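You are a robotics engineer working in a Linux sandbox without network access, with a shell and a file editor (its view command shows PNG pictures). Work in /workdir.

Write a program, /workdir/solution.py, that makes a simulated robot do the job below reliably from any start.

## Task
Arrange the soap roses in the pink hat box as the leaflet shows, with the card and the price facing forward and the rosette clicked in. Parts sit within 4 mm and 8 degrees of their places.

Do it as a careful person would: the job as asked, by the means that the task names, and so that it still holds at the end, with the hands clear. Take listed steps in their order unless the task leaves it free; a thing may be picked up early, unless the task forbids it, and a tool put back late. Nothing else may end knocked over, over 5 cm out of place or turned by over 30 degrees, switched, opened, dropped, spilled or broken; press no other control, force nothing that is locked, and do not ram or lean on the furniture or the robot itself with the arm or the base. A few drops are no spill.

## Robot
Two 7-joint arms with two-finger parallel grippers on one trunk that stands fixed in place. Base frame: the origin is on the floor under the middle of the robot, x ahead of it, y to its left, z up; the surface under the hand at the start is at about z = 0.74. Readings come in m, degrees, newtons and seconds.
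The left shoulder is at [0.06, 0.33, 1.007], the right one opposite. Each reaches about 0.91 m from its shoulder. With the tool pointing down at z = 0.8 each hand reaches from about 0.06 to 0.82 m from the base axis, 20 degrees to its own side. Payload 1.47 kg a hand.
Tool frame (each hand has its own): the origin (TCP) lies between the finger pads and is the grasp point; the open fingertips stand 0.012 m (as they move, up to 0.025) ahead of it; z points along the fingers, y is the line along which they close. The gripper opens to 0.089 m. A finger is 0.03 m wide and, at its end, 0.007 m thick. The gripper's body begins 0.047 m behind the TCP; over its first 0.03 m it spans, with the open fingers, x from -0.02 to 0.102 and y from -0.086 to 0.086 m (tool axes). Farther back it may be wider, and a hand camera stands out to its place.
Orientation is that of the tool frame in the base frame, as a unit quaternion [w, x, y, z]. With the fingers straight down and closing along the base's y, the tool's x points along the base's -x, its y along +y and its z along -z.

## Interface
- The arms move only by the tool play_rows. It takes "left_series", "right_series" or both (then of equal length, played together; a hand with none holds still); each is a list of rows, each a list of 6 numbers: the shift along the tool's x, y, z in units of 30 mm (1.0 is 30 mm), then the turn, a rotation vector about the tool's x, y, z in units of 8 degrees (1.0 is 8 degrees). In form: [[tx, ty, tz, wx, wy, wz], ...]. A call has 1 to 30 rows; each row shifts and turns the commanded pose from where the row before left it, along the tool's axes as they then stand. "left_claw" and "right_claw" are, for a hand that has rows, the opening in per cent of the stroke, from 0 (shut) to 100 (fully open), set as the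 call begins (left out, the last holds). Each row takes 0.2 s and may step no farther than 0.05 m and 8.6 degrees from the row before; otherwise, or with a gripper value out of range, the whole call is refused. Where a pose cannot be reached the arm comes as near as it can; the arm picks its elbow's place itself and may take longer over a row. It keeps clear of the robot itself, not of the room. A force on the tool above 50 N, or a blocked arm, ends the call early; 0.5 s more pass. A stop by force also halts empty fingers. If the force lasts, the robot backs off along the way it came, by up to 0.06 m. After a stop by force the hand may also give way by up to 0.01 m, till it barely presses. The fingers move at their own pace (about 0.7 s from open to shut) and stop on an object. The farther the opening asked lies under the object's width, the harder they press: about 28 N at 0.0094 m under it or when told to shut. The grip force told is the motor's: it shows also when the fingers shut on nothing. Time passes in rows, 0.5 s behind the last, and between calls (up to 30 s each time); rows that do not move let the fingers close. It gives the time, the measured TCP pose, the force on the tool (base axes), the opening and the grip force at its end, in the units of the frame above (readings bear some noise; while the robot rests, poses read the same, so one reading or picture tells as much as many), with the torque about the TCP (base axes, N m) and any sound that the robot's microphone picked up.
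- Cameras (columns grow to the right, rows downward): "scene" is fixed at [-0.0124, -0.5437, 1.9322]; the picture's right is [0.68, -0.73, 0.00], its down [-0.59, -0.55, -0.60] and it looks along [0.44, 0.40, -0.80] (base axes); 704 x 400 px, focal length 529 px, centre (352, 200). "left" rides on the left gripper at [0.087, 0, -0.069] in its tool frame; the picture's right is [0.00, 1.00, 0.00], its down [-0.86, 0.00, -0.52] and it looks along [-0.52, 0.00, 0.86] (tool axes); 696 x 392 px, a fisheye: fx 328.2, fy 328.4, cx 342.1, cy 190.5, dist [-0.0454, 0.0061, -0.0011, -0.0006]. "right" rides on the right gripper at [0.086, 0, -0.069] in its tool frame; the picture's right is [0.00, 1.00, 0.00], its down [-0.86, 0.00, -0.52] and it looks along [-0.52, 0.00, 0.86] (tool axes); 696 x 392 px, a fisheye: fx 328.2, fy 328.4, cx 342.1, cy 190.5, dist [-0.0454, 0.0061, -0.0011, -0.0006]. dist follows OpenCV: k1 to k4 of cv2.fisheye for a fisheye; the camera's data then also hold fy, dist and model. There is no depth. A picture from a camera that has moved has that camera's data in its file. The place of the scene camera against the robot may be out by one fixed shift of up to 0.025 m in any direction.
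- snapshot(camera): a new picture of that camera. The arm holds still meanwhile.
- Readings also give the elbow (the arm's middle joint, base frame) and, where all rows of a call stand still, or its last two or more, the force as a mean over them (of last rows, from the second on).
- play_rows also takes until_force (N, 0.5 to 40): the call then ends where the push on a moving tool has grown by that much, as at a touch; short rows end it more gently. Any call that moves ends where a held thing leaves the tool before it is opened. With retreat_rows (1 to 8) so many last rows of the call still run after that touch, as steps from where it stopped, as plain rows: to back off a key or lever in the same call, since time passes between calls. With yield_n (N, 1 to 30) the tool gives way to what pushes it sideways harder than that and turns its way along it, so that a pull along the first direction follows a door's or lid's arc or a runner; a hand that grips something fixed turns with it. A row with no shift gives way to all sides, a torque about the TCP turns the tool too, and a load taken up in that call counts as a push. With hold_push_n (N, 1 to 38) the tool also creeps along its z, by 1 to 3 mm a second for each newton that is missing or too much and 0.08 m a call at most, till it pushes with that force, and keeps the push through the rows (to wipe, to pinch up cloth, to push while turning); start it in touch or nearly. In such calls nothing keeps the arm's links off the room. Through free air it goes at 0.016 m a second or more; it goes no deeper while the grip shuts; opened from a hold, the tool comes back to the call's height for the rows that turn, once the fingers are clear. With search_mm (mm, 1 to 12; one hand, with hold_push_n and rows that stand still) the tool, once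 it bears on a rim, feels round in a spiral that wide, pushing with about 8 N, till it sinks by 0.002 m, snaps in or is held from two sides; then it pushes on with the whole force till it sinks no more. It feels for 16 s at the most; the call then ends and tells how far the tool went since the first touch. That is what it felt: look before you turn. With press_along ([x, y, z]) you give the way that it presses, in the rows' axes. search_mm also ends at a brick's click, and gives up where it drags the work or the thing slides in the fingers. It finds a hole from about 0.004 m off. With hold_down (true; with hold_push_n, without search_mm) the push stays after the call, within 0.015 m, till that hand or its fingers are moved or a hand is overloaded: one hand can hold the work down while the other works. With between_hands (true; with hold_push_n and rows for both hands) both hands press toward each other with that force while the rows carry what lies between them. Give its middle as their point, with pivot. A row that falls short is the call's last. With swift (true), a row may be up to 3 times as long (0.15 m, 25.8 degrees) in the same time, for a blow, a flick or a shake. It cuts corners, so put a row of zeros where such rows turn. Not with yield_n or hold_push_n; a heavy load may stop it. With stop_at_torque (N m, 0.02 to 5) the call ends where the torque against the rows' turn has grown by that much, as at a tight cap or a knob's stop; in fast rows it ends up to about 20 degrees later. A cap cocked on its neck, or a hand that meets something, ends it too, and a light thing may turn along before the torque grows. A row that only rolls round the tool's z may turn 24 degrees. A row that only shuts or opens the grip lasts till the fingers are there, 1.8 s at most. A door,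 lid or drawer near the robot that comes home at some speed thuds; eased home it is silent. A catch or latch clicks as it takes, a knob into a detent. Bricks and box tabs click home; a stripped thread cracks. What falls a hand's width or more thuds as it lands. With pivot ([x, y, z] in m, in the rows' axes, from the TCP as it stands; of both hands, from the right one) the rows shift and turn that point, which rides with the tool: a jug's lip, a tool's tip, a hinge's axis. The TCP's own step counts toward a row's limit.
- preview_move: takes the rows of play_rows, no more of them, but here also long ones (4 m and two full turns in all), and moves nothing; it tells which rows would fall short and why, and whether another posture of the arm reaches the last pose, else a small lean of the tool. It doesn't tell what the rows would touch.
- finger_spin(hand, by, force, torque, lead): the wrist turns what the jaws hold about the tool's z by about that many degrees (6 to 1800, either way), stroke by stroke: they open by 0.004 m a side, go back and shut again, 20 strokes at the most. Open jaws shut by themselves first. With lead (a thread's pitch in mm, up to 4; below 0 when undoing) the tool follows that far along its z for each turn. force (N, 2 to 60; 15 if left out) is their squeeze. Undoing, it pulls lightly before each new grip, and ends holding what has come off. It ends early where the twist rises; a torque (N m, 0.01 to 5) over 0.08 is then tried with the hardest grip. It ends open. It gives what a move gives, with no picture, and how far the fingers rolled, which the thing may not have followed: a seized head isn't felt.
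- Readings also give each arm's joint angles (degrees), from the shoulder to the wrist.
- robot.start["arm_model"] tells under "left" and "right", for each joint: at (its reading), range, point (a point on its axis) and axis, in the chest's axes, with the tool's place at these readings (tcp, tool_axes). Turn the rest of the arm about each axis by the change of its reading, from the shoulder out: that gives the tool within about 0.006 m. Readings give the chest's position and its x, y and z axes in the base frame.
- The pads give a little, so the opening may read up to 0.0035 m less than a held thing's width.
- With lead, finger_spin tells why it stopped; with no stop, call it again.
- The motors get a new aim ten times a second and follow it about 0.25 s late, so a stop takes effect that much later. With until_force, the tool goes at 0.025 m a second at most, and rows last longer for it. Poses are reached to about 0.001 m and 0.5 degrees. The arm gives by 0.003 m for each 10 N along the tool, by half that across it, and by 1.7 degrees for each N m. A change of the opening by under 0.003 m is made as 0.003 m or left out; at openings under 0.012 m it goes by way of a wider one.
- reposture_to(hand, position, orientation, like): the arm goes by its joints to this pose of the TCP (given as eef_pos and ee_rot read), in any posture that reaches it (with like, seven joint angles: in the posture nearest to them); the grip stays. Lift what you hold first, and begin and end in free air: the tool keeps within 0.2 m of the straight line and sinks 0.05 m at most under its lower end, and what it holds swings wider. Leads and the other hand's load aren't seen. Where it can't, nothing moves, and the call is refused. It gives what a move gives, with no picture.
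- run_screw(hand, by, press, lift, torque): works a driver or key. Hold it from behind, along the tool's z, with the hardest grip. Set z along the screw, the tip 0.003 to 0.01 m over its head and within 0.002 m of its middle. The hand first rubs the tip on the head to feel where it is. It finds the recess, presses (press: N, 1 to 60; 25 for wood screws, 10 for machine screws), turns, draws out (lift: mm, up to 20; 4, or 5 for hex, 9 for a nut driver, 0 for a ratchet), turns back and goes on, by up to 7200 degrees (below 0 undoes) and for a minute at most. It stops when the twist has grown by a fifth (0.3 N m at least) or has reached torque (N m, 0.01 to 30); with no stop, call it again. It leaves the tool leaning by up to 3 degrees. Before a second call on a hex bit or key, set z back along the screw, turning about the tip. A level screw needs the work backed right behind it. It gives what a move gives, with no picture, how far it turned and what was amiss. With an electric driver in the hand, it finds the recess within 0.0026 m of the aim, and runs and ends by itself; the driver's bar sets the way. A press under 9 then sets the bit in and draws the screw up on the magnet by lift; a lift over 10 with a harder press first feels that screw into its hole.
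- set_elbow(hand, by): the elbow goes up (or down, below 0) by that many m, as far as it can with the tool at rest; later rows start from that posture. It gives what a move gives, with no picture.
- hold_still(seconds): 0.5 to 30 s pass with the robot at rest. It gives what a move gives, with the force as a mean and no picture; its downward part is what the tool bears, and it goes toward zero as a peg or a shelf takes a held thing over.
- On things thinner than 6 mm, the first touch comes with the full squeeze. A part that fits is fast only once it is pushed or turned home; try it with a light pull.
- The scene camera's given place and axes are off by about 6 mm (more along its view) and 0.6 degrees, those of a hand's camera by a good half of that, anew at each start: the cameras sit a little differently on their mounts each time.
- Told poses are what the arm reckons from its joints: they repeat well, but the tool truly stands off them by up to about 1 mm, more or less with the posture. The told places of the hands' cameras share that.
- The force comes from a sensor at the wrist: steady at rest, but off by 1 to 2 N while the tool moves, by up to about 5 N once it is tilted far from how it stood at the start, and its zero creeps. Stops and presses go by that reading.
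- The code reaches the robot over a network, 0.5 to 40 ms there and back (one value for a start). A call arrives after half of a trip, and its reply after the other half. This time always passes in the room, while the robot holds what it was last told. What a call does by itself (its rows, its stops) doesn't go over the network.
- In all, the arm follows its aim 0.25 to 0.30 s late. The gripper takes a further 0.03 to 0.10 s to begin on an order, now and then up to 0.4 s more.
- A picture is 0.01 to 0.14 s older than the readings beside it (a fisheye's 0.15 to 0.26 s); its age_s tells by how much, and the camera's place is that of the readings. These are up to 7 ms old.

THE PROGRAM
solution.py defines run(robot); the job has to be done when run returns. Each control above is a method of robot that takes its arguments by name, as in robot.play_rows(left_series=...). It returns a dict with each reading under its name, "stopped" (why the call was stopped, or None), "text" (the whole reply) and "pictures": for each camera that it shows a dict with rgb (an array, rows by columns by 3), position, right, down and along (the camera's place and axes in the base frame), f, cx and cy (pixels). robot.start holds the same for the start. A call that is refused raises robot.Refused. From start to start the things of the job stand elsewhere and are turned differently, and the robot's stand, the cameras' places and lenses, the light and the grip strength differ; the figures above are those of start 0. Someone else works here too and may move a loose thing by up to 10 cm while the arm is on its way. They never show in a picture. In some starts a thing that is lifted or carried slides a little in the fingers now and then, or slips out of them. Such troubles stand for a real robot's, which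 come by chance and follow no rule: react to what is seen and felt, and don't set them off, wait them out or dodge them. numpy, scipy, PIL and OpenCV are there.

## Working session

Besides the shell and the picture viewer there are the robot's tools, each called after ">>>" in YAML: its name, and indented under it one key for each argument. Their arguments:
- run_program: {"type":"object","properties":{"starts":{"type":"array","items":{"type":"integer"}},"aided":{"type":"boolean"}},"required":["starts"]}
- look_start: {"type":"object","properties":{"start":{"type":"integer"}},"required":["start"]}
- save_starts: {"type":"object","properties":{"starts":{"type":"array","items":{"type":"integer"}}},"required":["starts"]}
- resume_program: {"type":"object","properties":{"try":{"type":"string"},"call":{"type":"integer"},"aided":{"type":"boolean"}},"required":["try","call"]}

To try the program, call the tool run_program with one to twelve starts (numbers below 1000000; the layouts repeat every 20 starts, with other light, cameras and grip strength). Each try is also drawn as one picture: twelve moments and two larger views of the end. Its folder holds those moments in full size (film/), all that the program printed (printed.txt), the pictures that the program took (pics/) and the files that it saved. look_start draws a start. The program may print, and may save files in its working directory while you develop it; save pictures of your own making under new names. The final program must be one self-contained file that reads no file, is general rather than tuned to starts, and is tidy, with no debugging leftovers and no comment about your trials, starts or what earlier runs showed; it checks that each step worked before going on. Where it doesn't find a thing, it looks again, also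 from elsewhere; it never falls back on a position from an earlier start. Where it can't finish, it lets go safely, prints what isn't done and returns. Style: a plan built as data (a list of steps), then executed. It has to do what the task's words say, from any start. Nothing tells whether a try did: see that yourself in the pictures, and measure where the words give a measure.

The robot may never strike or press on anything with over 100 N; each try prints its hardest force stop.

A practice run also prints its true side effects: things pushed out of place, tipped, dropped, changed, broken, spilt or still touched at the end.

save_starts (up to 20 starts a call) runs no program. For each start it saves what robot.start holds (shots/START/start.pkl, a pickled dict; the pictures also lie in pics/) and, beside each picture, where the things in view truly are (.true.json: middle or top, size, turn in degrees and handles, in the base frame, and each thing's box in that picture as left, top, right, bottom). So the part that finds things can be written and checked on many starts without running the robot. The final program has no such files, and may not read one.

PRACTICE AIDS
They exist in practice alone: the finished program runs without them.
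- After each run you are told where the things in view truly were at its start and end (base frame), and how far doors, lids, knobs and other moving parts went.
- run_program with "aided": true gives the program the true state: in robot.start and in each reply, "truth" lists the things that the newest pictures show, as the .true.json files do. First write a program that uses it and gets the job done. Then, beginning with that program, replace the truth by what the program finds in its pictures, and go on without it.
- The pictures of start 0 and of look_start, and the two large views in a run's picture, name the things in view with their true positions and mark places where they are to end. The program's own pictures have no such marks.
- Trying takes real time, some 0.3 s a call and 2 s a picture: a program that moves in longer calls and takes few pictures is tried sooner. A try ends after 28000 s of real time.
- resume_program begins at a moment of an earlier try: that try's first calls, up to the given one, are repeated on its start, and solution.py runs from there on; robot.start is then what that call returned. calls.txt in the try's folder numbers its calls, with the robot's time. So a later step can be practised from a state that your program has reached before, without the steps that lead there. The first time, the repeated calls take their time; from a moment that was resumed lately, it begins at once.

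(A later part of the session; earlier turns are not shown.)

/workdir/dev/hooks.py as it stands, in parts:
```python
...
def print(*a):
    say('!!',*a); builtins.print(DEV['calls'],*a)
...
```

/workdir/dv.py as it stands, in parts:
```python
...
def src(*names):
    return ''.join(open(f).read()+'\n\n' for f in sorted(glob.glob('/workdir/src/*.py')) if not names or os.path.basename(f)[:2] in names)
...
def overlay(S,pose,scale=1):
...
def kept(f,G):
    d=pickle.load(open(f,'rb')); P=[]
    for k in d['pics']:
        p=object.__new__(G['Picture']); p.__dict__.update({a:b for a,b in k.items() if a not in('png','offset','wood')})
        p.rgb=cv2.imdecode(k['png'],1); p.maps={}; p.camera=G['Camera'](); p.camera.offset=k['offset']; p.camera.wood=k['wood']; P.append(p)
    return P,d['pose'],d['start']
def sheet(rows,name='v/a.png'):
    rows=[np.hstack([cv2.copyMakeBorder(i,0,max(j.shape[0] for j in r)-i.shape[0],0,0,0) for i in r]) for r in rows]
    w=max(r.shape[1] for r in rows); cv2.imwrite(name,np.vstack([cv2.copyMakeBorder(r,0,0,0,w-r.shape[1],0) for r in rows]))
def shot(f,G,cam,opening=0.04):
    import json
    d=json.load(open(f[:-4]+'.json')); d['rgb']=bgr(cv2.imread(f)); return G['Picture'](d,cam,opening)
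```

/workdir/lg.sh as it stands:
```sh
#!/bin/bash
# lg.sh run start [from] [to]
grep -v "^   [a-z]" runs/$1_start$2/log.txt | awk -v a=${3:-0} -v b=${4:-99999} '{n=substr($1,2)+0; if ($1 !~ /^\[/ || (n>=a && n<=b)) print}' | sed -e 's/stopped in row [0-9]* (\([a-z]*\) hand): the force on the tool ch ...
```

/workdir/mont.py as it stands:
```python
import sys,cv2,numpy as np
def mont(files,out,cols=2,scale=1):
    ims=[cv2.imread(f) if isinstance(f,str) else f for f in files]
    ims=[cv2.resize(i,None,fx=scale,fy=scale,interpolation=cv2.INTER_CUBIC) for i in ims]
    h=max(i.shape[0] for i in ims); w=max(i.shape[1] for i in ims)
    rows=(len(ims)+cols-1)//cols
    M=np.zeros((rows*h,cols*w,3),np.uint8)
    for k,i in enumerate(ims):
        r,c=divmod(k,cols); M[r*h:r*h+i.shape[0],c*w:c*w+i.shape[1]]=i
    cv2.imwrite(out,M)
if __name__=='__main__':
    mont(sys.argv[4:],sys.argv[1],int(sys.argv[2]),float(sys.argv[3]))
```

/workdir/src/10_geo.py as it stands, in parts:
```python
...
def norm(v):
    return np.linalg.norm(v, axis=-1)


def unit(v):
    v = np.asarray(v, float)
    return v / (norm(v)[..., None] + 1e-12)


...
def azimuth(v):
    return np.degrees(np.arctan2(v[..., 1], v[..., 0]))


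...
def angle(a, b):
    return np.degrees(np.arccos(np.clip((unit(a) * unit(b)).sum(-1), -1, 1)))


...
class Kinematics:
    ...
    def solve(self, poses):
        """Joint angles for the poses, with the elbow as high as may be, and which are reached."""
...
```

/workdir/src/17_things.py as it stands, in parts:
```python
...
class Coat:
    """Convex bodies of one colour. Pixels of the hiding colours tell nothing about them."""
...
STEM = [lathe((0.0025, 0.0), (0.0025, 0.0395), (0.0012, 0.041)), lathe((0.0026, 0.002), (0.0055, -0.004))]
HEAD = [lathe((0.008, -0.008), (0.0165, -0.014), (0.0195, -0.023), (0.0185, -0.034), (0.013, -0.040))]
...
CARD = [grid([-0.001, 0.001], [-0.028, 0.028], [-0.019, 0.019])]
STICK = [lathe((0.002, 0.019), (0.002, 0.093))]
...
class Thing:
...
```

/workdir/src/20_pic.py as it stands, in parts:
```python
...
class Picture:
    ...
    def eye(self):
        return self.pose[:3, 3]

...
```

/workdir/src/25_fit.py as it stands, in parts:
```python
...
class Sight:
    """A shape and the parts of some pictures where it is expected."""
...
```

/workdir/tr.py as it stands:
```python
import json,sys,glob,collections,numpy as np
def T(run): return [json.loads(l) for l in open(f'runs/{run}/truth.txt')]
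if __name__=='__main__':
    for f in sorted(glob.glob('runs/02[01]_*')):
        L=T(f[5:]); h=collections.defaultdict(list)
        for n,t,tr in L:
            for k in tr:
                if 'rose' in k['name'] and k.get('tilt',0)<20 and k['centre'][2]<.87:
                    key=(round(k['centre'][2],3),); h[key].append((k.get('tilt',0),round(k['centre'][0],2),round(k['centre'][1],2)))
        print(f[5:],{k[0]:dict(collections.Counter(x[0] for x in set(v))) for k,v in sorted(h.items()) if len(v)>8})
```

View /workdir/runs/023_start54/film.png

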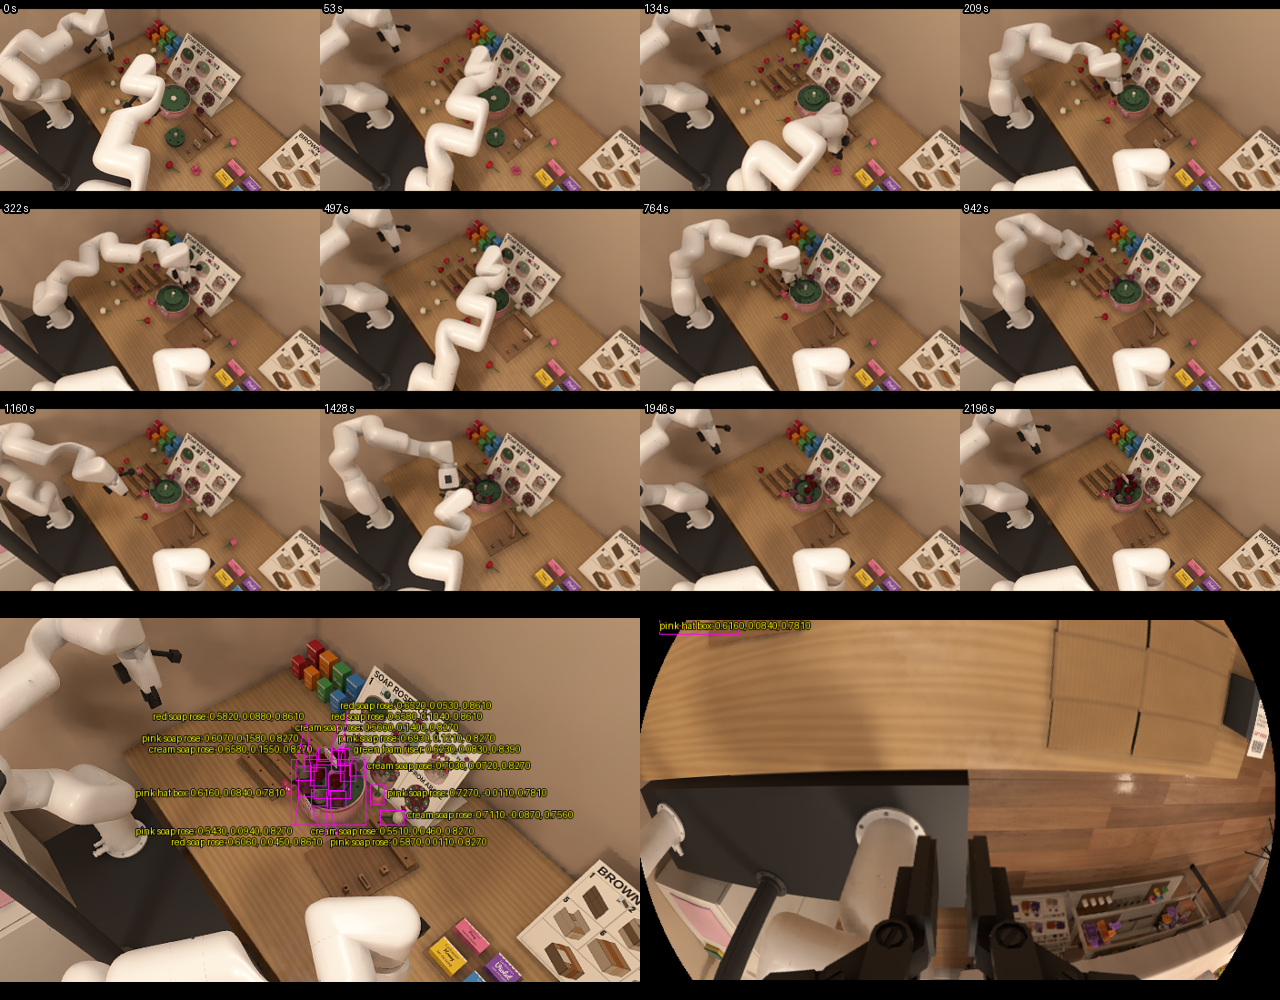

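```bash
cd /workdir; cat dv.py; ./lg.sh 023 54 204 256 | cut -c1-200; ls runs/023_start54/pics | awk -F_ '$1>225 && $1<410' | grep png | tr '\n' ' '; head -c 900 runs/023_start54/truth.txt
```

```text
import pickle,glob,cv2,numpy as np,os
from mont import mont
np.set_printoptions(precision=4,suppress=True,linewidth=200)
def src(*names):
    return ''.join(open(f).read()+'\n\n' for f in sorted(glob.glob('/workdir/src/*.py')) if not names or os.path.basename(f)[:2] in names)
def log(s):
    return pickle.load(open(sorted(glob.glob(f'/workdir/runs/*_start{s}/log.pkl'))[-1],'rb'))
def bgr(rgb): return np.ascontiguousarray(rgb[:,:,::-1])
def truth(L):
    T={}
    for t in L['start']['truth']+[t for v in L['views'] for t in v['truth']]:
        if not any(k[0]==t['name'] and np.linalg.norm(np.array(k[1])-t['centre'])<0.005 for k in T): T[(t['name'],tuple(t['centre']))]=t
    return list(T.values())
def pics(L,G,tags=('survey','cal')):
    cams={h:G['Camera']() for h in ('left','right')}
    P=[]
    for v in L['views']:
        if v['tag'] in tags:
            p=G['Picture'](v['pic'],cams[v['hand']],v['reading'][v['hand']+'_grip_width']); p.hand=v['hand']; p.tag=v['tag']; p.reading=v['reading']; P.append(p)
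    for h in cams: G['learn_wood'](cams[h],[p for p in P if p.hand==h and p.tag=='survey'])
    return P,cams

COL=dict(wood=(40,60,80),stem=(0,255,0),foam=(0,110,0),cream=(255,255,255),pink=(255,0,255),red=(0,0,255),box=(200,150,200))
def classes(p):
    o=sum(p.map(k)[...,None]*np.array(c) for k,c in COL.items())+(1-p.seen)[...,None]*(bgr(p.rgb)*1.5+[60,0,0])
    return np.clip(o,0,255).astype(np.uint8)
def calibrated(s,G,tags=('survey','cal')):
    L=log(s); P,cams=pics(L,G,tags); e,box,ris=pickle.load(open('/workdir/cal.pkl','rb'))[s]
    for h,c in cams.items(): c.error=e[h]; c.offset=G['nudged'](np.eye(4),e[h])
    return L,P,box,ris
def overlay(S,pose,scale=1):
    out=[]
    for p in S.patches:
        im=bgr(p.picture.read(p.picture.rgb,p.points)); g=np.clip(p.gain[0]*127+128,0,255).astype(np.uint8)
        for im in (np.clip(im*1.3,0,255).astype(np.uint8),cv2.cvtColor(g,cv2.COLOR_GRAY2BGR)):
            im=cv2.resize(im,None,fx=scale,fy=scale,interpolation=cv2.INTER_CUBIC)
            for coat,col in list(zip(S.coats,((255,255,0),(0,255,255),(255,0,0))))[::-1]:
                for b in coat.bodies:
                    cv2.polylines(im,[cv2.convexHull(np.round(((p.project(pose[None],b)[0]+.5)*scale-.5)*16).astype(np.int32))],True,col,1,cv2.LINE_AA,4)
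            out.append(im)
    return out
def kept(f,G):
    d=pickle.load(open(f,'rb')); P=[]
    for k in d['pics']:
        p=object.__new__(G['Picture']); p.__dict__.update({a:b for a,b in k.items() if a not in('png','offset','wood')})
        p.rgb=cv2.imdecode(k['png'],1); p.maps={}; p.camera=G['Camera'](); p.camera.offset=k['offset']; p.camera.wood=k['wood']; P.append(p)
    return P,d['pose'],d['start']
def sheet(rows,name='v/a.png'):
    rows=[np.hstack([cv2.copyMakeBorder(i,0,max(j.shape[0] for j in r)-i.shape[0],0,0,0) for i in r]) for r in rows]
    w=max(r.shape[1] for r in rows); cv2.imwrite(name,np.vstack([cv2.copyMakeBorder(r,0,0,0,w-r.shape[1],0) for r in rows]))
def shot(f,G,cam,opening=0.04):
    import json
    d=json.load(open(f[:-4]+'.json')); d['rgb']=bgr(cv2.imread(f)); return G['Picture'](d,cam,opening)
[204 279s 291r] box (23, -1) [-0.1 -0.5 -0.9] -0.19
[204 279s 291r] fit fit_0204_8.jpg paper at [ 0.5249 -0.0221 0.8522] moved [-1.5 0.2 -0.9] [ 0. 0. -0.] match [[0.98, 0.99]] true-est green foam riser [102.1 42.1 -13.2]
[204 279s 291r] shows price 2 True [ 0.5234 -0.0223 0.8513]
[204 279s 292r] PLAN rose cream [-0.08 0. ] (([0.63 , 0.204, 0.789]), 'up', 'left', 'head', 0.056, (1.0))
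[212 291s 301r] fit fit_0212_9.jpg cream at [0.6297 0.206 0.7895] moved [-0.3 -2. -0.5] [-0. 0.1 0. ] match [[0.85, 1.0]] true-est cream soap rose [ 2.3 0. -0.5]
[215 297s 305r] claw left 0.033 0.0395
[225 311s 319r] box (5, 0) [0.9 1.4 0.4] 0.09
[225 311s 319r] box (13, 0) [ 0.3 -0.7 -0.2] 0.09
[225 311s 320r] fit fit_0225_10.jpg stem at [0.7047 0.0174 0.929 ] moved [-0.2 -0.4 -1.1] [ 1.1 -0.9 -0. ] match [[0.64]] true-est cream soap rose [ 1.3 1.6 -2. ]
[227 318s 326r] stop: play_rows touch None [0.6, -0.6, 1.2] [0.1, 0.3, -0.2]
[227 318s 326r] slide left 5.0 to [0.7036 0.0203 0.8842] short 14.4 ang 0.2
[229 321s 331r] stop: play_rows touch None [0.5, -0.5, 1.7] [0.2, 0.3, -0.5]
[229 321s 331r] slide left 5.0 to [0.706 0.0203 0.8842] short 14.0 ang 0.4
[231 325s 337r] stop: play_rows touch None [0.9, -0.8, 1.4] [0.2, 0.3, -0.4]
[231 325s 337r] slide left 5.0 to [0.7012 0.0203 0.8842] short 13.4 ang 0.4
[233 330s 342r] stop: play_rows touch None [0.6, -0.5, 1.6] [0.1, 0.4, -0.5]
[233 330s 342r] slide left 5.0 to [0.7048 0.0224 0.8842] short 13.1 ang 0.1
[235 334s 347r] stop: play_rows touch None [0.8, -0.8, 1.8] [0.1, 0.2, -0.5]
[235 334s 347r] slide left 5.0 to [0.7024 0.0182 0.8842] short 12.0 ang 0.1
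[237 338s 353r] stop: play_rows touch None [0.6, -1.0, 1.6] [0.0, 0.1, -0.5]
[237 338s 353r] slide left 5.0 to [0.7024 0.0224 0.8842] short 11.4 ang 0.3
[239 344s 360r] stop: play_rows touch None [0.2, -0.2, 1.6] [-0.2, 0.2, -0.4]
[239 344s 360r] slide left 5.0 to [0.7048 0.0182 0.8842] short 10.9 ang 0.2
[247 354s 372r] box (4, 0) [ 0.2 0.3 -0. ] -0.04
[247 354s 372r] box (9, 0) [ 0.5 -0.8 -0.6] 0.19
[247 354s 372r] fit fit_0247_11.jpg stem at [0.7047 0.0196 0.9291] moved [-0.7 -1. -1.8] [ 3.1 -3. 0. ] match [[0.65]] true-est cream soap rose [-1.7 2.4 -0.1]
[249 361s 380r] stop: play_rows touch None [0.0, -0.1, 1.1] [0.0, -0.1, -0.1]
[249 361s 380r] slide left 5.0 to [0.7015 0.021 0.8821] short 12.5 ang 0.5
[251 365s 386r] stop: play_rows touch None [-0.2, -0.1, 1.9] [0.0, -0.1, -0.5]
[251 365s 386r] slide left 5.0 to [0.7039 0.021 0.8821] short 11.8 ang 0.6
[253 370s 391r] stop: play_rows touch None [0.4, -0.4, 1.4] [-0.2, -0.1, -0.2]
[253 370s 391r] slide left 5.0 to [0.6991 0.021 0.8821] short 11.4 ang 0.1
[255 374s 396r] stop: play_rows touch None [-0.2, -0.1, 1.1] [0.0, -0.2, -0.4]
[255 374s 396r] slide left 5.0 to [0.7027 0.0231 0.8821] short 10.8 ang 0.4
234_right.png 237_right.png 241_left.png 246_left.png 256_right.png 260_left.png 281_right.png 284_left.png 305_left.png 308_left.png 313_left.png 317_left.png 321_left.png 325_left.png 328_left.png 331_left.png 335_left.png 338_left.png 341_left.png 346_right.png 349_right.png 352_right.png 355_right.png 359_right.png 362_right.png 365_right.png 369_right.png 379_left.png 383_right.png 390_right.png 393_right.png 397_right.png 406_left.png 409_right.png [1, 1.5, [{"name": "pink hat box", "centre": [0.623, 0.018, 0.781], "size": [0.197, 0.211, 0.082], "yaw": -93.0, "tilt": 0, "foot_top_z": [0.74, 0.822]}, {"name":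 "green foam riser", "centre": [0.498, -0.162, 0.777], "size": [0.103, 0.104, 0.058], "yaw": -89.0, "tilt": 0, "foot_top_z": [0.748, 0.806]}, {"name": "pink soap rose", "centre": [0.694, -0.137, 0.789], "size": [0.04, 0.039, 0.082], "yaw": -89.0, "tilt": 2, "foot_top_z": [0.747, 0.831]}, {"name": "cream soap rose", "centre": [0.393, 0.217, 0.759], "size": [0.04, 0.039, 0.082], "yaw": -113.0, "tilt": 90, "foot_top_z": [0.74, 0.779]}, {"name": "pink soap rose", "centre": [0.699, 0.274, 0.789], "size": [0.04, 0.039, 0.082], "yaw": -90.0, "tilt": 2, "foot_top_z": [0.747, 0.831]}, {"name": "cream soap rose", "centre": [0.411, 0.382, 0.759], "size": [0.04, 0.039, 0.082], "yaw": 42.0, "tilt": 90, "foot_top_z": [0.74, 0.779]}, {"name": 
```

```bash
cd /workdir; cat > t2.py <<'E'
from dv import *
exec(src())
import sys,json
R='runs/023_start54/'
from tr import T
TT=T('023_start54')
def tru(call,near):
    for n,t,tr in TT:
        if n==call: 
            k=min(tr,key=lambda k:norm(np.array(k['centre'])-near)); return k['centre'],k['yaw'],k['tilt']
rows=[]
cams={}
for fit,own in (('fit_0225_10','260_left'),('fit_0247_11','284_left'),('fit_0365_19','409_right')):
    P,pose,start=kept(R+fit+'.pkl',globals())
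    cam=kept(R+('fit_0212_9' if 'left' in own else 'fit_0353_18')+'.pkl',globals())[0][0].camera
    o=shot(R+'pics/'+own+'.png',globals(),cam)
    th=Thing('rose',pose,'cream',held='head')
    print(fit,pose[:3,3],pose[:3,2],tru(int(fit[4:8]),pose[:3,3]))
    S=Sight([Coat('stem',STEM+HEAD)],P+[o],pose,margin=0.0,step=0.00025)
    rows.append(overlay(S,pose))
sheet(rows)
E
python t2.py
```

```text
fit_0225_10 [0.7047 0.0174 0.929 ] [-0.081   0.0094 -0.9967] ([0.706, 0.019, 0.927], -63.0, 5)
fit_0247_11 [0.7047 0.0196 0.9291] [-0.1353  0.0221 -0.9906] ([0.703, 0.022, 0.929], -68.0, 12)
fit_0365_19 [ 0.6891 -0.0276  0.9266] [-0.0612  0.037  -0.9974] ([0.69, -0.026, 0.927], -136.0, 6)
```

View /workdir/v/a.png

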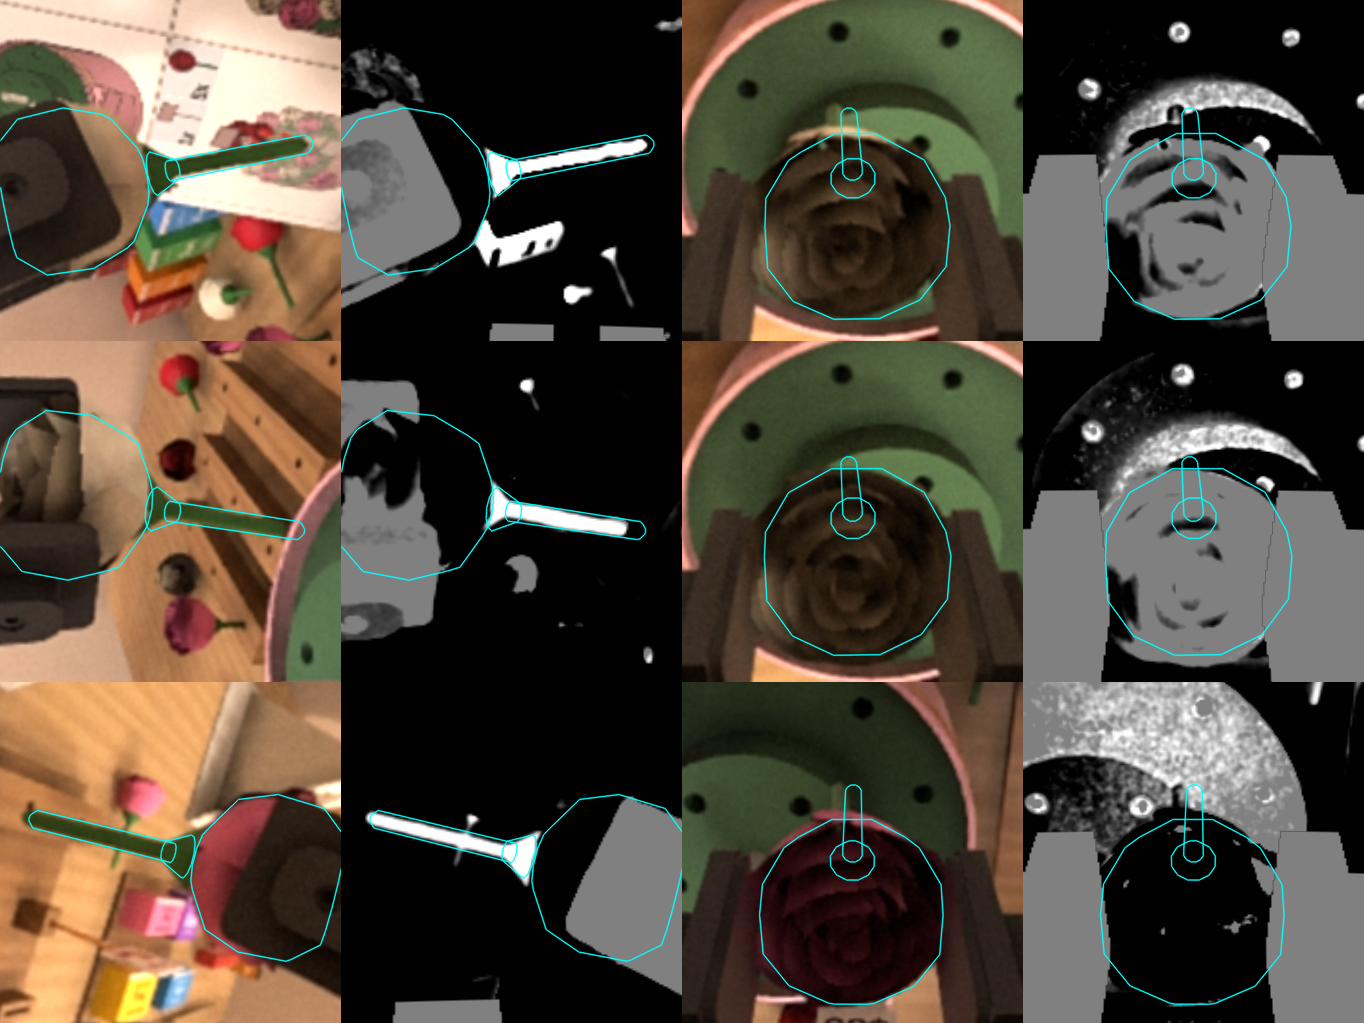

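```bash
cd /workdir; ./lg.sh 023 56 640 920 | grep -v "^\[[0-9 sr]*\] stop" | cut -c1-190 | grep -v "claw\|] box" ; python - <<'E'
import cv2,glob,numpy as np
from dv import *
f=sorted(glob.glob('runs/023_start56/fit_08[3-9]*.jpg')+glob.glob('runs/023_start56/fit_09[01]*.jpg')); print(f)
ims=[cv2.imread(x) for x in f]; ims=[cv2.resize(i,None,fx=480/i.shape[0],fy=480/i.shape[0]) for i in ims]
sheet([ims[:3],ims[3:]])
E
```

```text
[642 1007s 990r] fit fit_0642_48.jpg stem at [0.6668 0.0389 0.9677] moved [-1. -1. -2.] [ 1.1 -1.1 -0. ] match [[0.88]] true-est red soap rose [-0.8 -1.9 -2.7]
[644 1019s 1001r] slide left 5.0 to [0.6705 0.0413 0.9064] short 3.3 ang 0.4
[645 1020s 1005r] slide left 5.0 to [0.6719 0.0427 0.9064] short 2.4 ang 0.4
[647 1022s 1009r] slide left None to [0.6719 0.0427 0.9664] short 2.0 ang 0.3
[649 1023s 1010r] fit fit_0649_49.jpg red at [0.6742 0.0382 0.8659] moved [-1.3 1.1 -0.1] [0. 0. 0.] match [[0.94]] true-est red soap rose [-2.2 -0.2 -4.9]
[649 1023s 1012r] PLAN rose red [-0.0318 0.0231] (([0.382, 0.025, 0.759]), 'lying', 'left', 'stem', 0.016, (2.5))
[658 1034s 1020r] fit fit_0658_50.jpg red at [0.3848 0.0261 0.7602] moved [ 1.2 1.1 -2.8] [ 1.3 -0.2 0. ] match [[0.86, 0.92], [0.91, 0.88]] true-est red soap rose [-2.8 -1.1 -1.2]
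[666 1048s 1034r] fit fit_0666_51.jpg red at [0.3911 0.081 0.9385] moved [-0.4 0.4 2.2] [0.1 0.8 0. ] match [[0.9]] true-est red soap rose [-0.1 1. -0.5]
[682 1075s 1060r] fit fit_0682_52.jpg stem at [ 0.672 -0.0077 0.9672] moved [-1.2 -0.8 -1.2] [ 0.4 -0.5 0. ] match [[0.73]] true-est red soap rose [-0. -0.3 -2.2]
[684 1085s 1081r] slide right 5.0 to [ 0.6716 -0.0252 0.9061] short 6.1 ang 0.2
[685 1086s 1084r] slide right 5.0 to [ 0.6715 -0.0271 0.912 ] short 0.8 ang 0.2
[689 1090s 1090r] fit fit_0689_53.jpg red at [ 0.671 -0.014 0.8649] moved [-1.3 -0.2 -0. ] [ 0. 0. -0.] match [[0.57]] true-est red soap rose [ 10. -4. -23.9]
[689 1090s 1092r] PLAN rose red [ 0.0121 -0.0373] (([0.3893, 0.2177, 0.759 ]), 'lying', 'right', 'stem', 0.016, (1.9))
[696 1101s 1099r] fit fit_0696_54.jpg red at [0.3903 0.2168 0.7607] moved [1.7 0.8 1. ] [-0.3 -1. -0. ] match [[0.89, 0.9], [0.89, 0.85]] true-est red soap rose [ 0.7 0.2 -1.7]
[705 1115s 1111r] fit fit_0705_55.jpg red at [ 0.3907 -0.0783 0.9388] moved [-1. -1. 0.1] [-0.4 0.6 0. ] match [[0.93]] true-est red soap rose [-0.7 -0.7 0.2]
[719 1139s 1133r] fit fit_0719_56.jpg stem at [0.6303 0.0487 0.9662] moved [ 1.6 -1. -1.8] [1. 1.6 0. ] match [[0.79]] true-est red soap rose [-2.3 -0.7 -2.2]
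[721 1149s 1152r] slide left 5.0 to [0.6294 0.056 0.9051] short 3.3 ang 0.4
[722 1150s 1155r] slide left 5.0 to [0.6297 0.0587 0.9079] short 1.1 ang 0.0
[726 1154s 1162r] fit fit_0726_57.jpg red at [0.6274 0.0558 0.8648] moved [ 0.5 1.3 -0.2] [-0. 0. 0.] match [[0.89]] true-est red soap rose [-3.4 -1.8 -3.8]
[726 1154s 1164r] PLAN rose red [0.0121 0.0373] (([0.3709, 0.3374, 0.759 ]), 'lying', 'right', 'stem', 0.016, (2.2))
[736 1170s 1175r] fit fit_0736_58.jpg red at [0.3723 0.3345 0.7595] moved [ 0.5 -3.1 -0.6] [-0.2 -0.9 0. ] match [[0.88, 0.92], [0.93, 0.9]] true-est red soap rose [-4.3 0.5 -0.5]
[744 1185s 1188r] fit fit_0744_59.jpg red at [ 0.3917 -0.0812 0.9379] moved [-0.6 -0.9 2.6] [-0.3 0.8 0.1] match [[0.91]] true-est red soap rose [ 0.3 -0.8 0.1]
[758 1207s 1209r] fit fit_0758_60.jpg stem at [ 0.6265 -0.0201 0.966 ] moved [-0.2 0.2 -0.9] [ 0.7 1.3 -0. ] match [[0.7]] true-est red soap rose [-0.5 0.1 -1. ]
[760 1218s 1227r] slide left 5.0 to [ 0.6109 -0.0325 0.904 ] short 2.9 ang 0.3
[761 1219s 1230r] slide left 5.0 to [ 0.6108 -0.0333 0.9065] short 0.6 ang 0.3
[765 1222s 1237r] fit fit_0765_61.jpg red at [ 0.6212 -0.024 0.8644] moved [ 0.2 -0.5 0.1] [-0. 0. -0.] match [[0.97]] true-est red soap rose [-0.2 0. -3.4]
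[765 1222s 1238r] PLAN rose red [0.0393 0. ] (([ 0.4006, -0.3361, 0.759 ]), 'lying', 'left', 'stem', 0.016, (3.4))
[772 1232s 1245r] fit fit_0772_62.jpg red at [ 0.4013 -0.3352 0.7603] moved [1.3 1.2 0.4] [-0. -0.8 -0. ] match [[0.81, 0.81], [0.9, 0.9]] true-est pink soap rose [208.7 277.2 66.7]
[780 1246s 1258r] fit fit_0780_63.jpg red at [0.4493 0.0795 0.9377] moved [-2. -0.4 0.8] [-0.2 1.9 -0. ] match [[0.9]] true-est cream soap rose [ 122.7 -18.5 -110.7]
[796 1274s 1283r] fit fit_0796_64.jpg stem at [0.5966 0.0176 0.9646] moved [ 1.9 1.3 -0.2] [-0.5 0.5 0. ] match [[0.66]] true-est red soap rose [ 28.4 36.4 -103.6]
[798 1285s 1301r] slide right 5.0 to [0.5918 0.0151 0.9059] short 2.2 ang 0.5
[799 1286s 1303r] slide right 5.0 to [0.59 0.0159 0.908 ] short 1.1 ang 0.7
[803 1289s 1309r] fit fit_0803_65.jpg red at [0.5977 0.0166 0.8641] moved [-1.2 -0. 0.2] [-0. -0. 0.] match [[0.58]] true-est red soap rose [25.3 36.4 -3.1]
[803 1289s 1309r] PLAN card [0. 0.] (([ 0.6425, -0.305 , 0.845 ]), 'up', 'right', 'faces', 0.016, (1.1))
[813 1300s 1317r] fit fit_0813_66.jpg paper at [ 0.6424 -0.3039 0.8446] moved [0.1 1.1 0.4] [-2.4 -0.8 0.4] match [[0.93, 0.79, 0.88]] true-est cream soap rose [ 16.6 245.9 -17.6]
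[834 1330s 1348r] TRACK True [0.638 0.0149 0.8106] 177.7
[844 1346s 1366r] fit fit_0844_67.jpg paper at [0.6351 0.0055 1.0255] moved [ 0.8 -8.1 0. ] [ 2.1 0.4 -0.3] match [[0.96]] true-est red soap rose [ -13.1 -30.5 -164.5]
[846 1355s 1380r] slide right 5.0 to [0.636 0.0163 0.9376] short 18.6 ang 0.3
[847 1356s 1386r] slide right 7 to [0.6354 0.0156 0.9376] short 18.6 ang 0.1
[855 1365s 1397r] fit fit_0855_68.jpg paper at [0.6244 0.0133 0.919 ] moved [10.7 0. 6.4] [-0. -0. -0.] match [[0.23, 0.23]] true-est red soap rose [ -2.4 -38.3 -58. ]
[855 1365s 1397r] shows card 2 False [0.6349 0.0128 0.9256]
[861 1370s 1401r] fit fit_0861_69.jpg paper at [0.6222 0.0131 0.9149] moved [13.1 -0. 10.4] [-0. -0. -0.] match [[0.18, 0.18]] true-est red soap rose [ -0.2 -38.1 -53.9]
[861 1370s 1401r] shows card 2 False [0.635 0.0126 0.9256]
[861 1370s 1401r] !! card in the tube: the card is not in its place
[901 1410s 1435r] TRACK True [0.6392 0.0165 0.8107] 177.7
[901 1410s 1436r] STOCK 
[901 1410s 1436r] PLAN card [0. 0.] (([ 0.585, -0.1 , 0.845]), 'up', 'left', 'faces', 0.016, (1.4))
[913 1428s 1449r] fit fit_0913_70.jpg paper at [ 0.5874 -0.1089 0.8423] moved [ 6.5 -6.5 2.7] [ 0.5 1.2 -0.5] match [[0.0, 0.93, 0.01]] true-est pink soap rose [ 22.6 50.9 -15.3]
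[913 1428s 1449r] !! card in the tube: the card is not where it was expected
['runs/023_start56/fit_0844_67.jpg', 'runs/023_start56/fit_0855_68.jpg', 'runs/023_start56/fit_0861_69.jpg', 'runs/023_start56/fit_0913_70.jpg']
```

View /workdir/v/a.png

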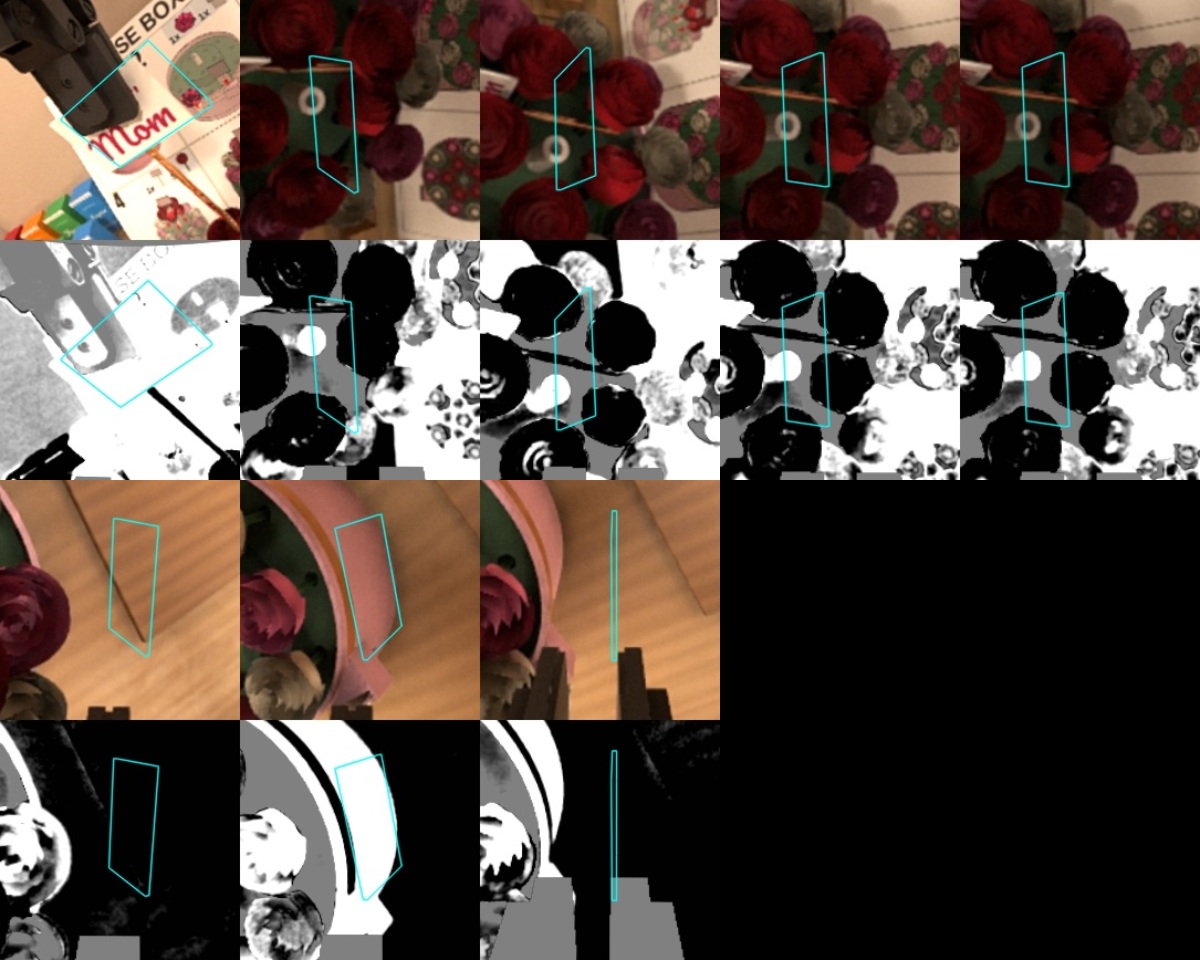

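```bash
cd /workdir; ./lg.sh 023 56 640 692 | cut -c1-170;  cat > t2.py <<'E'
from dv import *
exec(src())
P,pose,start=kept('runs/023_start53/fit_0901_68.pkl',globals())
print(start[:3,3],pose[:3,3])
th=Thing('card',start)
S=Sight([Coat('paper',CARD+STICK)],P,start,margin=0.0,step=0.0003)
o=overlay(S,start)
sheet([[o[0],o[2]]])
for p in S.patches: print(p.picture.eye,p.depth,p.middle)
pickle.dump(1,open('/tmp/x','wb'))
E
python t2.py
```

```text
[642 1007s 989r] box (6, 0) [ 3.6 -0. 0.7] -0.48
[642 1007s 990r] box (4, 0) [-2.8 -3.3 -0.3] -0.39
[642 1007s 990r] fit fit_0642_48.jpg stem at [0.6668 0.0389 0.9677] moved [-1. -1. -2.] [ 1.1 -1.1 -0. ] match [[0.88]] true-est red soap rose [-0.8 -1.9 -2.7]
[644 1019s 1001r] slide left 5.0 to [0.6705 0.0413 0.9064] short 3.3 ang 0.4
[645 1020s 1005r] slide left 5.0 to [0.6719 0.0427 0.9064] short 2.4 ang 0.4
[647 1022s 1009r] slide left None to [0.6719 0.0427 0.9664] short 2.0 ang 0.3
[649 1023s 1010r] box (3, 0) [ 1.4 0.7 -0.3] -0.41
[649 1023s 1010r] fit fit_0649_49.jpg red at [0.6742 0.0382 0.8659] moved [-1.3 1.1 -0.1] [0. 0. 0.] match [[0.94]] true-est red soap rose [-2.2 -0.2 -4.9]
[649 1023s 1012r] PLAN rose red [-0.0318 0.0231] (([0.382, 0.025, 0.759]), 'lying', 'left', 'stem', 0.016, (2.5))
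[658 1034s 1020r] fit fit_0658_50.jpg red at [0.3848 0.0261 0.7602] moved [ 1.2 1.1 -2.8] [ 1.3 -0.2 0. ] match [[0.86, 0.92], [0.91, 0.88]] true-est red soap rose [-2.8 
[661 1039s 1023r] claw left 0.0 0.0047
[666 1048s 1034r] fit fit_0666_51.jpg red at [0.3911 0.081 0.9385] moved [-0.4 0.4 2.2] [0.1 0.8 0. ] match [[0.9]] true-est red soap rose [-0.1 1. -0.5]
[668 1051s 1036r] claw right 0.056 0.0554
[670 1056s 1040r] claw right 0.033 0.0392
[682 1075s 1060r] box (4, 0) [-1.7 -4.4 0.2] -0.22
[682 1075s 1060r] box (1, 0) [-1.6 3.4 -0.1] -0.12
[682 1075s 1060r] fit fit_0682_52.jpg stem at [ 0.672 -0.0077 0.9672] moved [-1.2 -0.8 -1.2] [ 0.4 -0.5 0. ] match [[0.73]] true-est red soap rose [-0. -0.3 -2.2]
[684 1085s 1081r] stop: play_rows touch None [-0.4, 0.5, 0.7] [0.1, -0.2, 0.6]
[684 1085s 1081r] slide right 5.0 to [ 0.6716 -0.0252 0.9061] short 6.1 ang 0.2
[685 1086s 1084r] slide right 5.0 to [ 0.6715 -0.0271 0.912 ] short 0.8 ang 0.2
[689 1090s 1090r] box (5, -1) [ 0. 0.1 -1.1] -0.78
[689 1090s 1090r] fit fit_0689_53.jpg red at [ 0.671 -0.014 0.8649] moved [-1.3 -0.2 -0. ] [ 0. 0. -0.] match [[0.57]] true-est red soap rose [ 10. -4. -23.9]
[689 1090s 1092r] PLAN rose red [ 0.0121 -0.0373] (([0.3893, 0.2177, 0.759 ]), 'lying', 'right', 'stem', 0.016, (1.9))
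[0.6065 0.0259 0.9286] [0.6083 0.0215 0.9358]
[0.5144 0.0807 1.0925] 0.22774368795792405 209
[ 0.5147 -0.0262  1.0928] 0.22734770831016834 209
```

View /workdir/v/a.png

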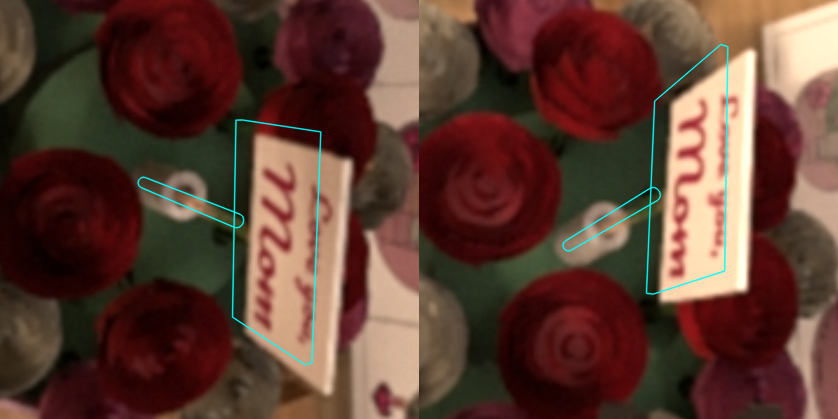

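```bash
cd /workdir; cat >> t2.py <<'E'
A=[(255,135),(351,159),(331,393),(245,329),(183,196)]; B=[(673,100),(752,50),(748,291),(660,301),(606,225)]
out=[]
for a,b in zip(A,B):
    M=np.zeros((3,3)); r=np.zeros(3)
    for p,(u,v) in zip(S.patches,(a,(b[0]-419,b[1]))):
        d=unit(p.points[v,u]-p.picture.eye); Q=np.eye(3)-np.outer(d,d); M+=Q; r+=Q@p.picture.eye
    out.append(np.linalg.solve(M,r))
out=np.array(out); print(out); c=out[:4].mean(0); print('centre',c,c-out[4],'lean',angle(c-out[4],Z),'yaw',azimuth(out[1]+out[0]-out[2]-out[3]), azimuth(start[:3,0]))
E
python t2.py | tail -6; python - <<'E'
from tr import T
import numpy as np
for run in ('023_start56','023_start53','023_start54','023_start52'):
    names={}
    for n,t,tr in T(run):
        for k in tr:
            if 'rose' not in k['name'] or 'rosette' in k['name']: names.setdefault(k['name'],[]).append((n,k['centre'],k['yaw'],k['tilt'],k['size']))
    for k,v in names.items():
        if 'box' not in k and 'riser' not in k: print(run,k,len(v),v[0],v[-1])
    last=[k for k in T(run)[-1][2]]
    L=T(run); fin={}
    for n,t,tr in L[-200:]:
        for k in tr:
            if 'rose' in k['name'] and k['centre'][2] in (.861,.862,.86,.827,.826,.828): fin[(round(k['centre'][0],2),round(k['centre'][1],2),k['centre'][2])]=k['tilt']
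    print(run,'tilts',sorted((k[2],v) for k,v in fin.items()))
E
```

```text
[[ 0.6099  0.0504  0.9192]
 [ 0.6114  0.0482  0.9575]
 [ 0.6049 -0.0076  0.9542]
 [ 0.6038 -0.0045  0.9139]
 [ 0.6085  0.0261  0.8693]]
centre [0.6075 0.0216 0.9362] [-0.001  -0.0045  0.0669] lean 3.9178440853886465 yaw 83.5187142861445 172.76457005590308
023_start56 tilts [(0.827, 4), (0.827, 5), (0.827, 5), (0.827, 5), (0.827, 5), (0.827, 5), (0.827, 5), (0.827, 5), (0.827, 5), (0.827, 5), (0.861, 8), (0.861, 8), (0.861, 8)]
023_start53 tilts [(0.827, 4), (0.827, 5), (0.827, 5), (0.827, 5), (0.827, 5), (0.827, 5), (0.827, 5), (0.827, 5), (0.827, 5), (0.827, 5), (0.827, 5), (0.827, 5), (0.827, 5), (0.827, 5), (0.827, 5), (0.827, 5), (0.827, 5), (0.827, 5), (0.861, 8), (0.861, 8), (0.861, 8), (0.861, 8), (0.861, 8), (0.862, 4)]
023_start54 greeting card pick 69 (125, [0.621, -0.272, 0.805], -89.0, 3, [0.056, 0.004, 0.115]) (1502, [0.577, -0.21, 0.805], -135.0, 4, [0.056, 0.004, 0.115])
023_start54 tilts [(0.827, 5), (0.827, 5), (0.827, 5), (0.827, 5), (0.827, 5), (0.827, 5), (0.827, 5), (0.827, 5), (0.827, 5), (0.827, 5), (0.86, 8), (0.86, 8), (0.86, 9), (0.86, 9), (0.861, 7), (0.861, 8), (0.861, 8), (0.861, 8), (0.861, 8), (0.861, 8), (0.861, 8), (0.862, 7)]
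023_start52 greeting card pick 63 (67, [0.627, -0.232, 0.805], -90.0, 3, [0.056, 0.004, 0.115]) (338, [0.625, -0.232, 0.805], -90.0, 3, [0.056, 0.004, 0.115])
023_start52 tilts [(0.827, 5), (0.827, 5), (0.827, 5), (0.827, 5), (0.827, 5), (0.827, 5), (0.827, 5), (0.827, 5), (0.827, 5), (0.827, 5), (0.827, 5), (0.86, 8), (0.86, 9), (0.861, 8), (0.861, 8), (0.861, 8), (0.861, 8), (0.861, 8), (0.861, 8), (0.862, 7), (0.862, 8), (0.862, 8), (0.862, 8)]
```

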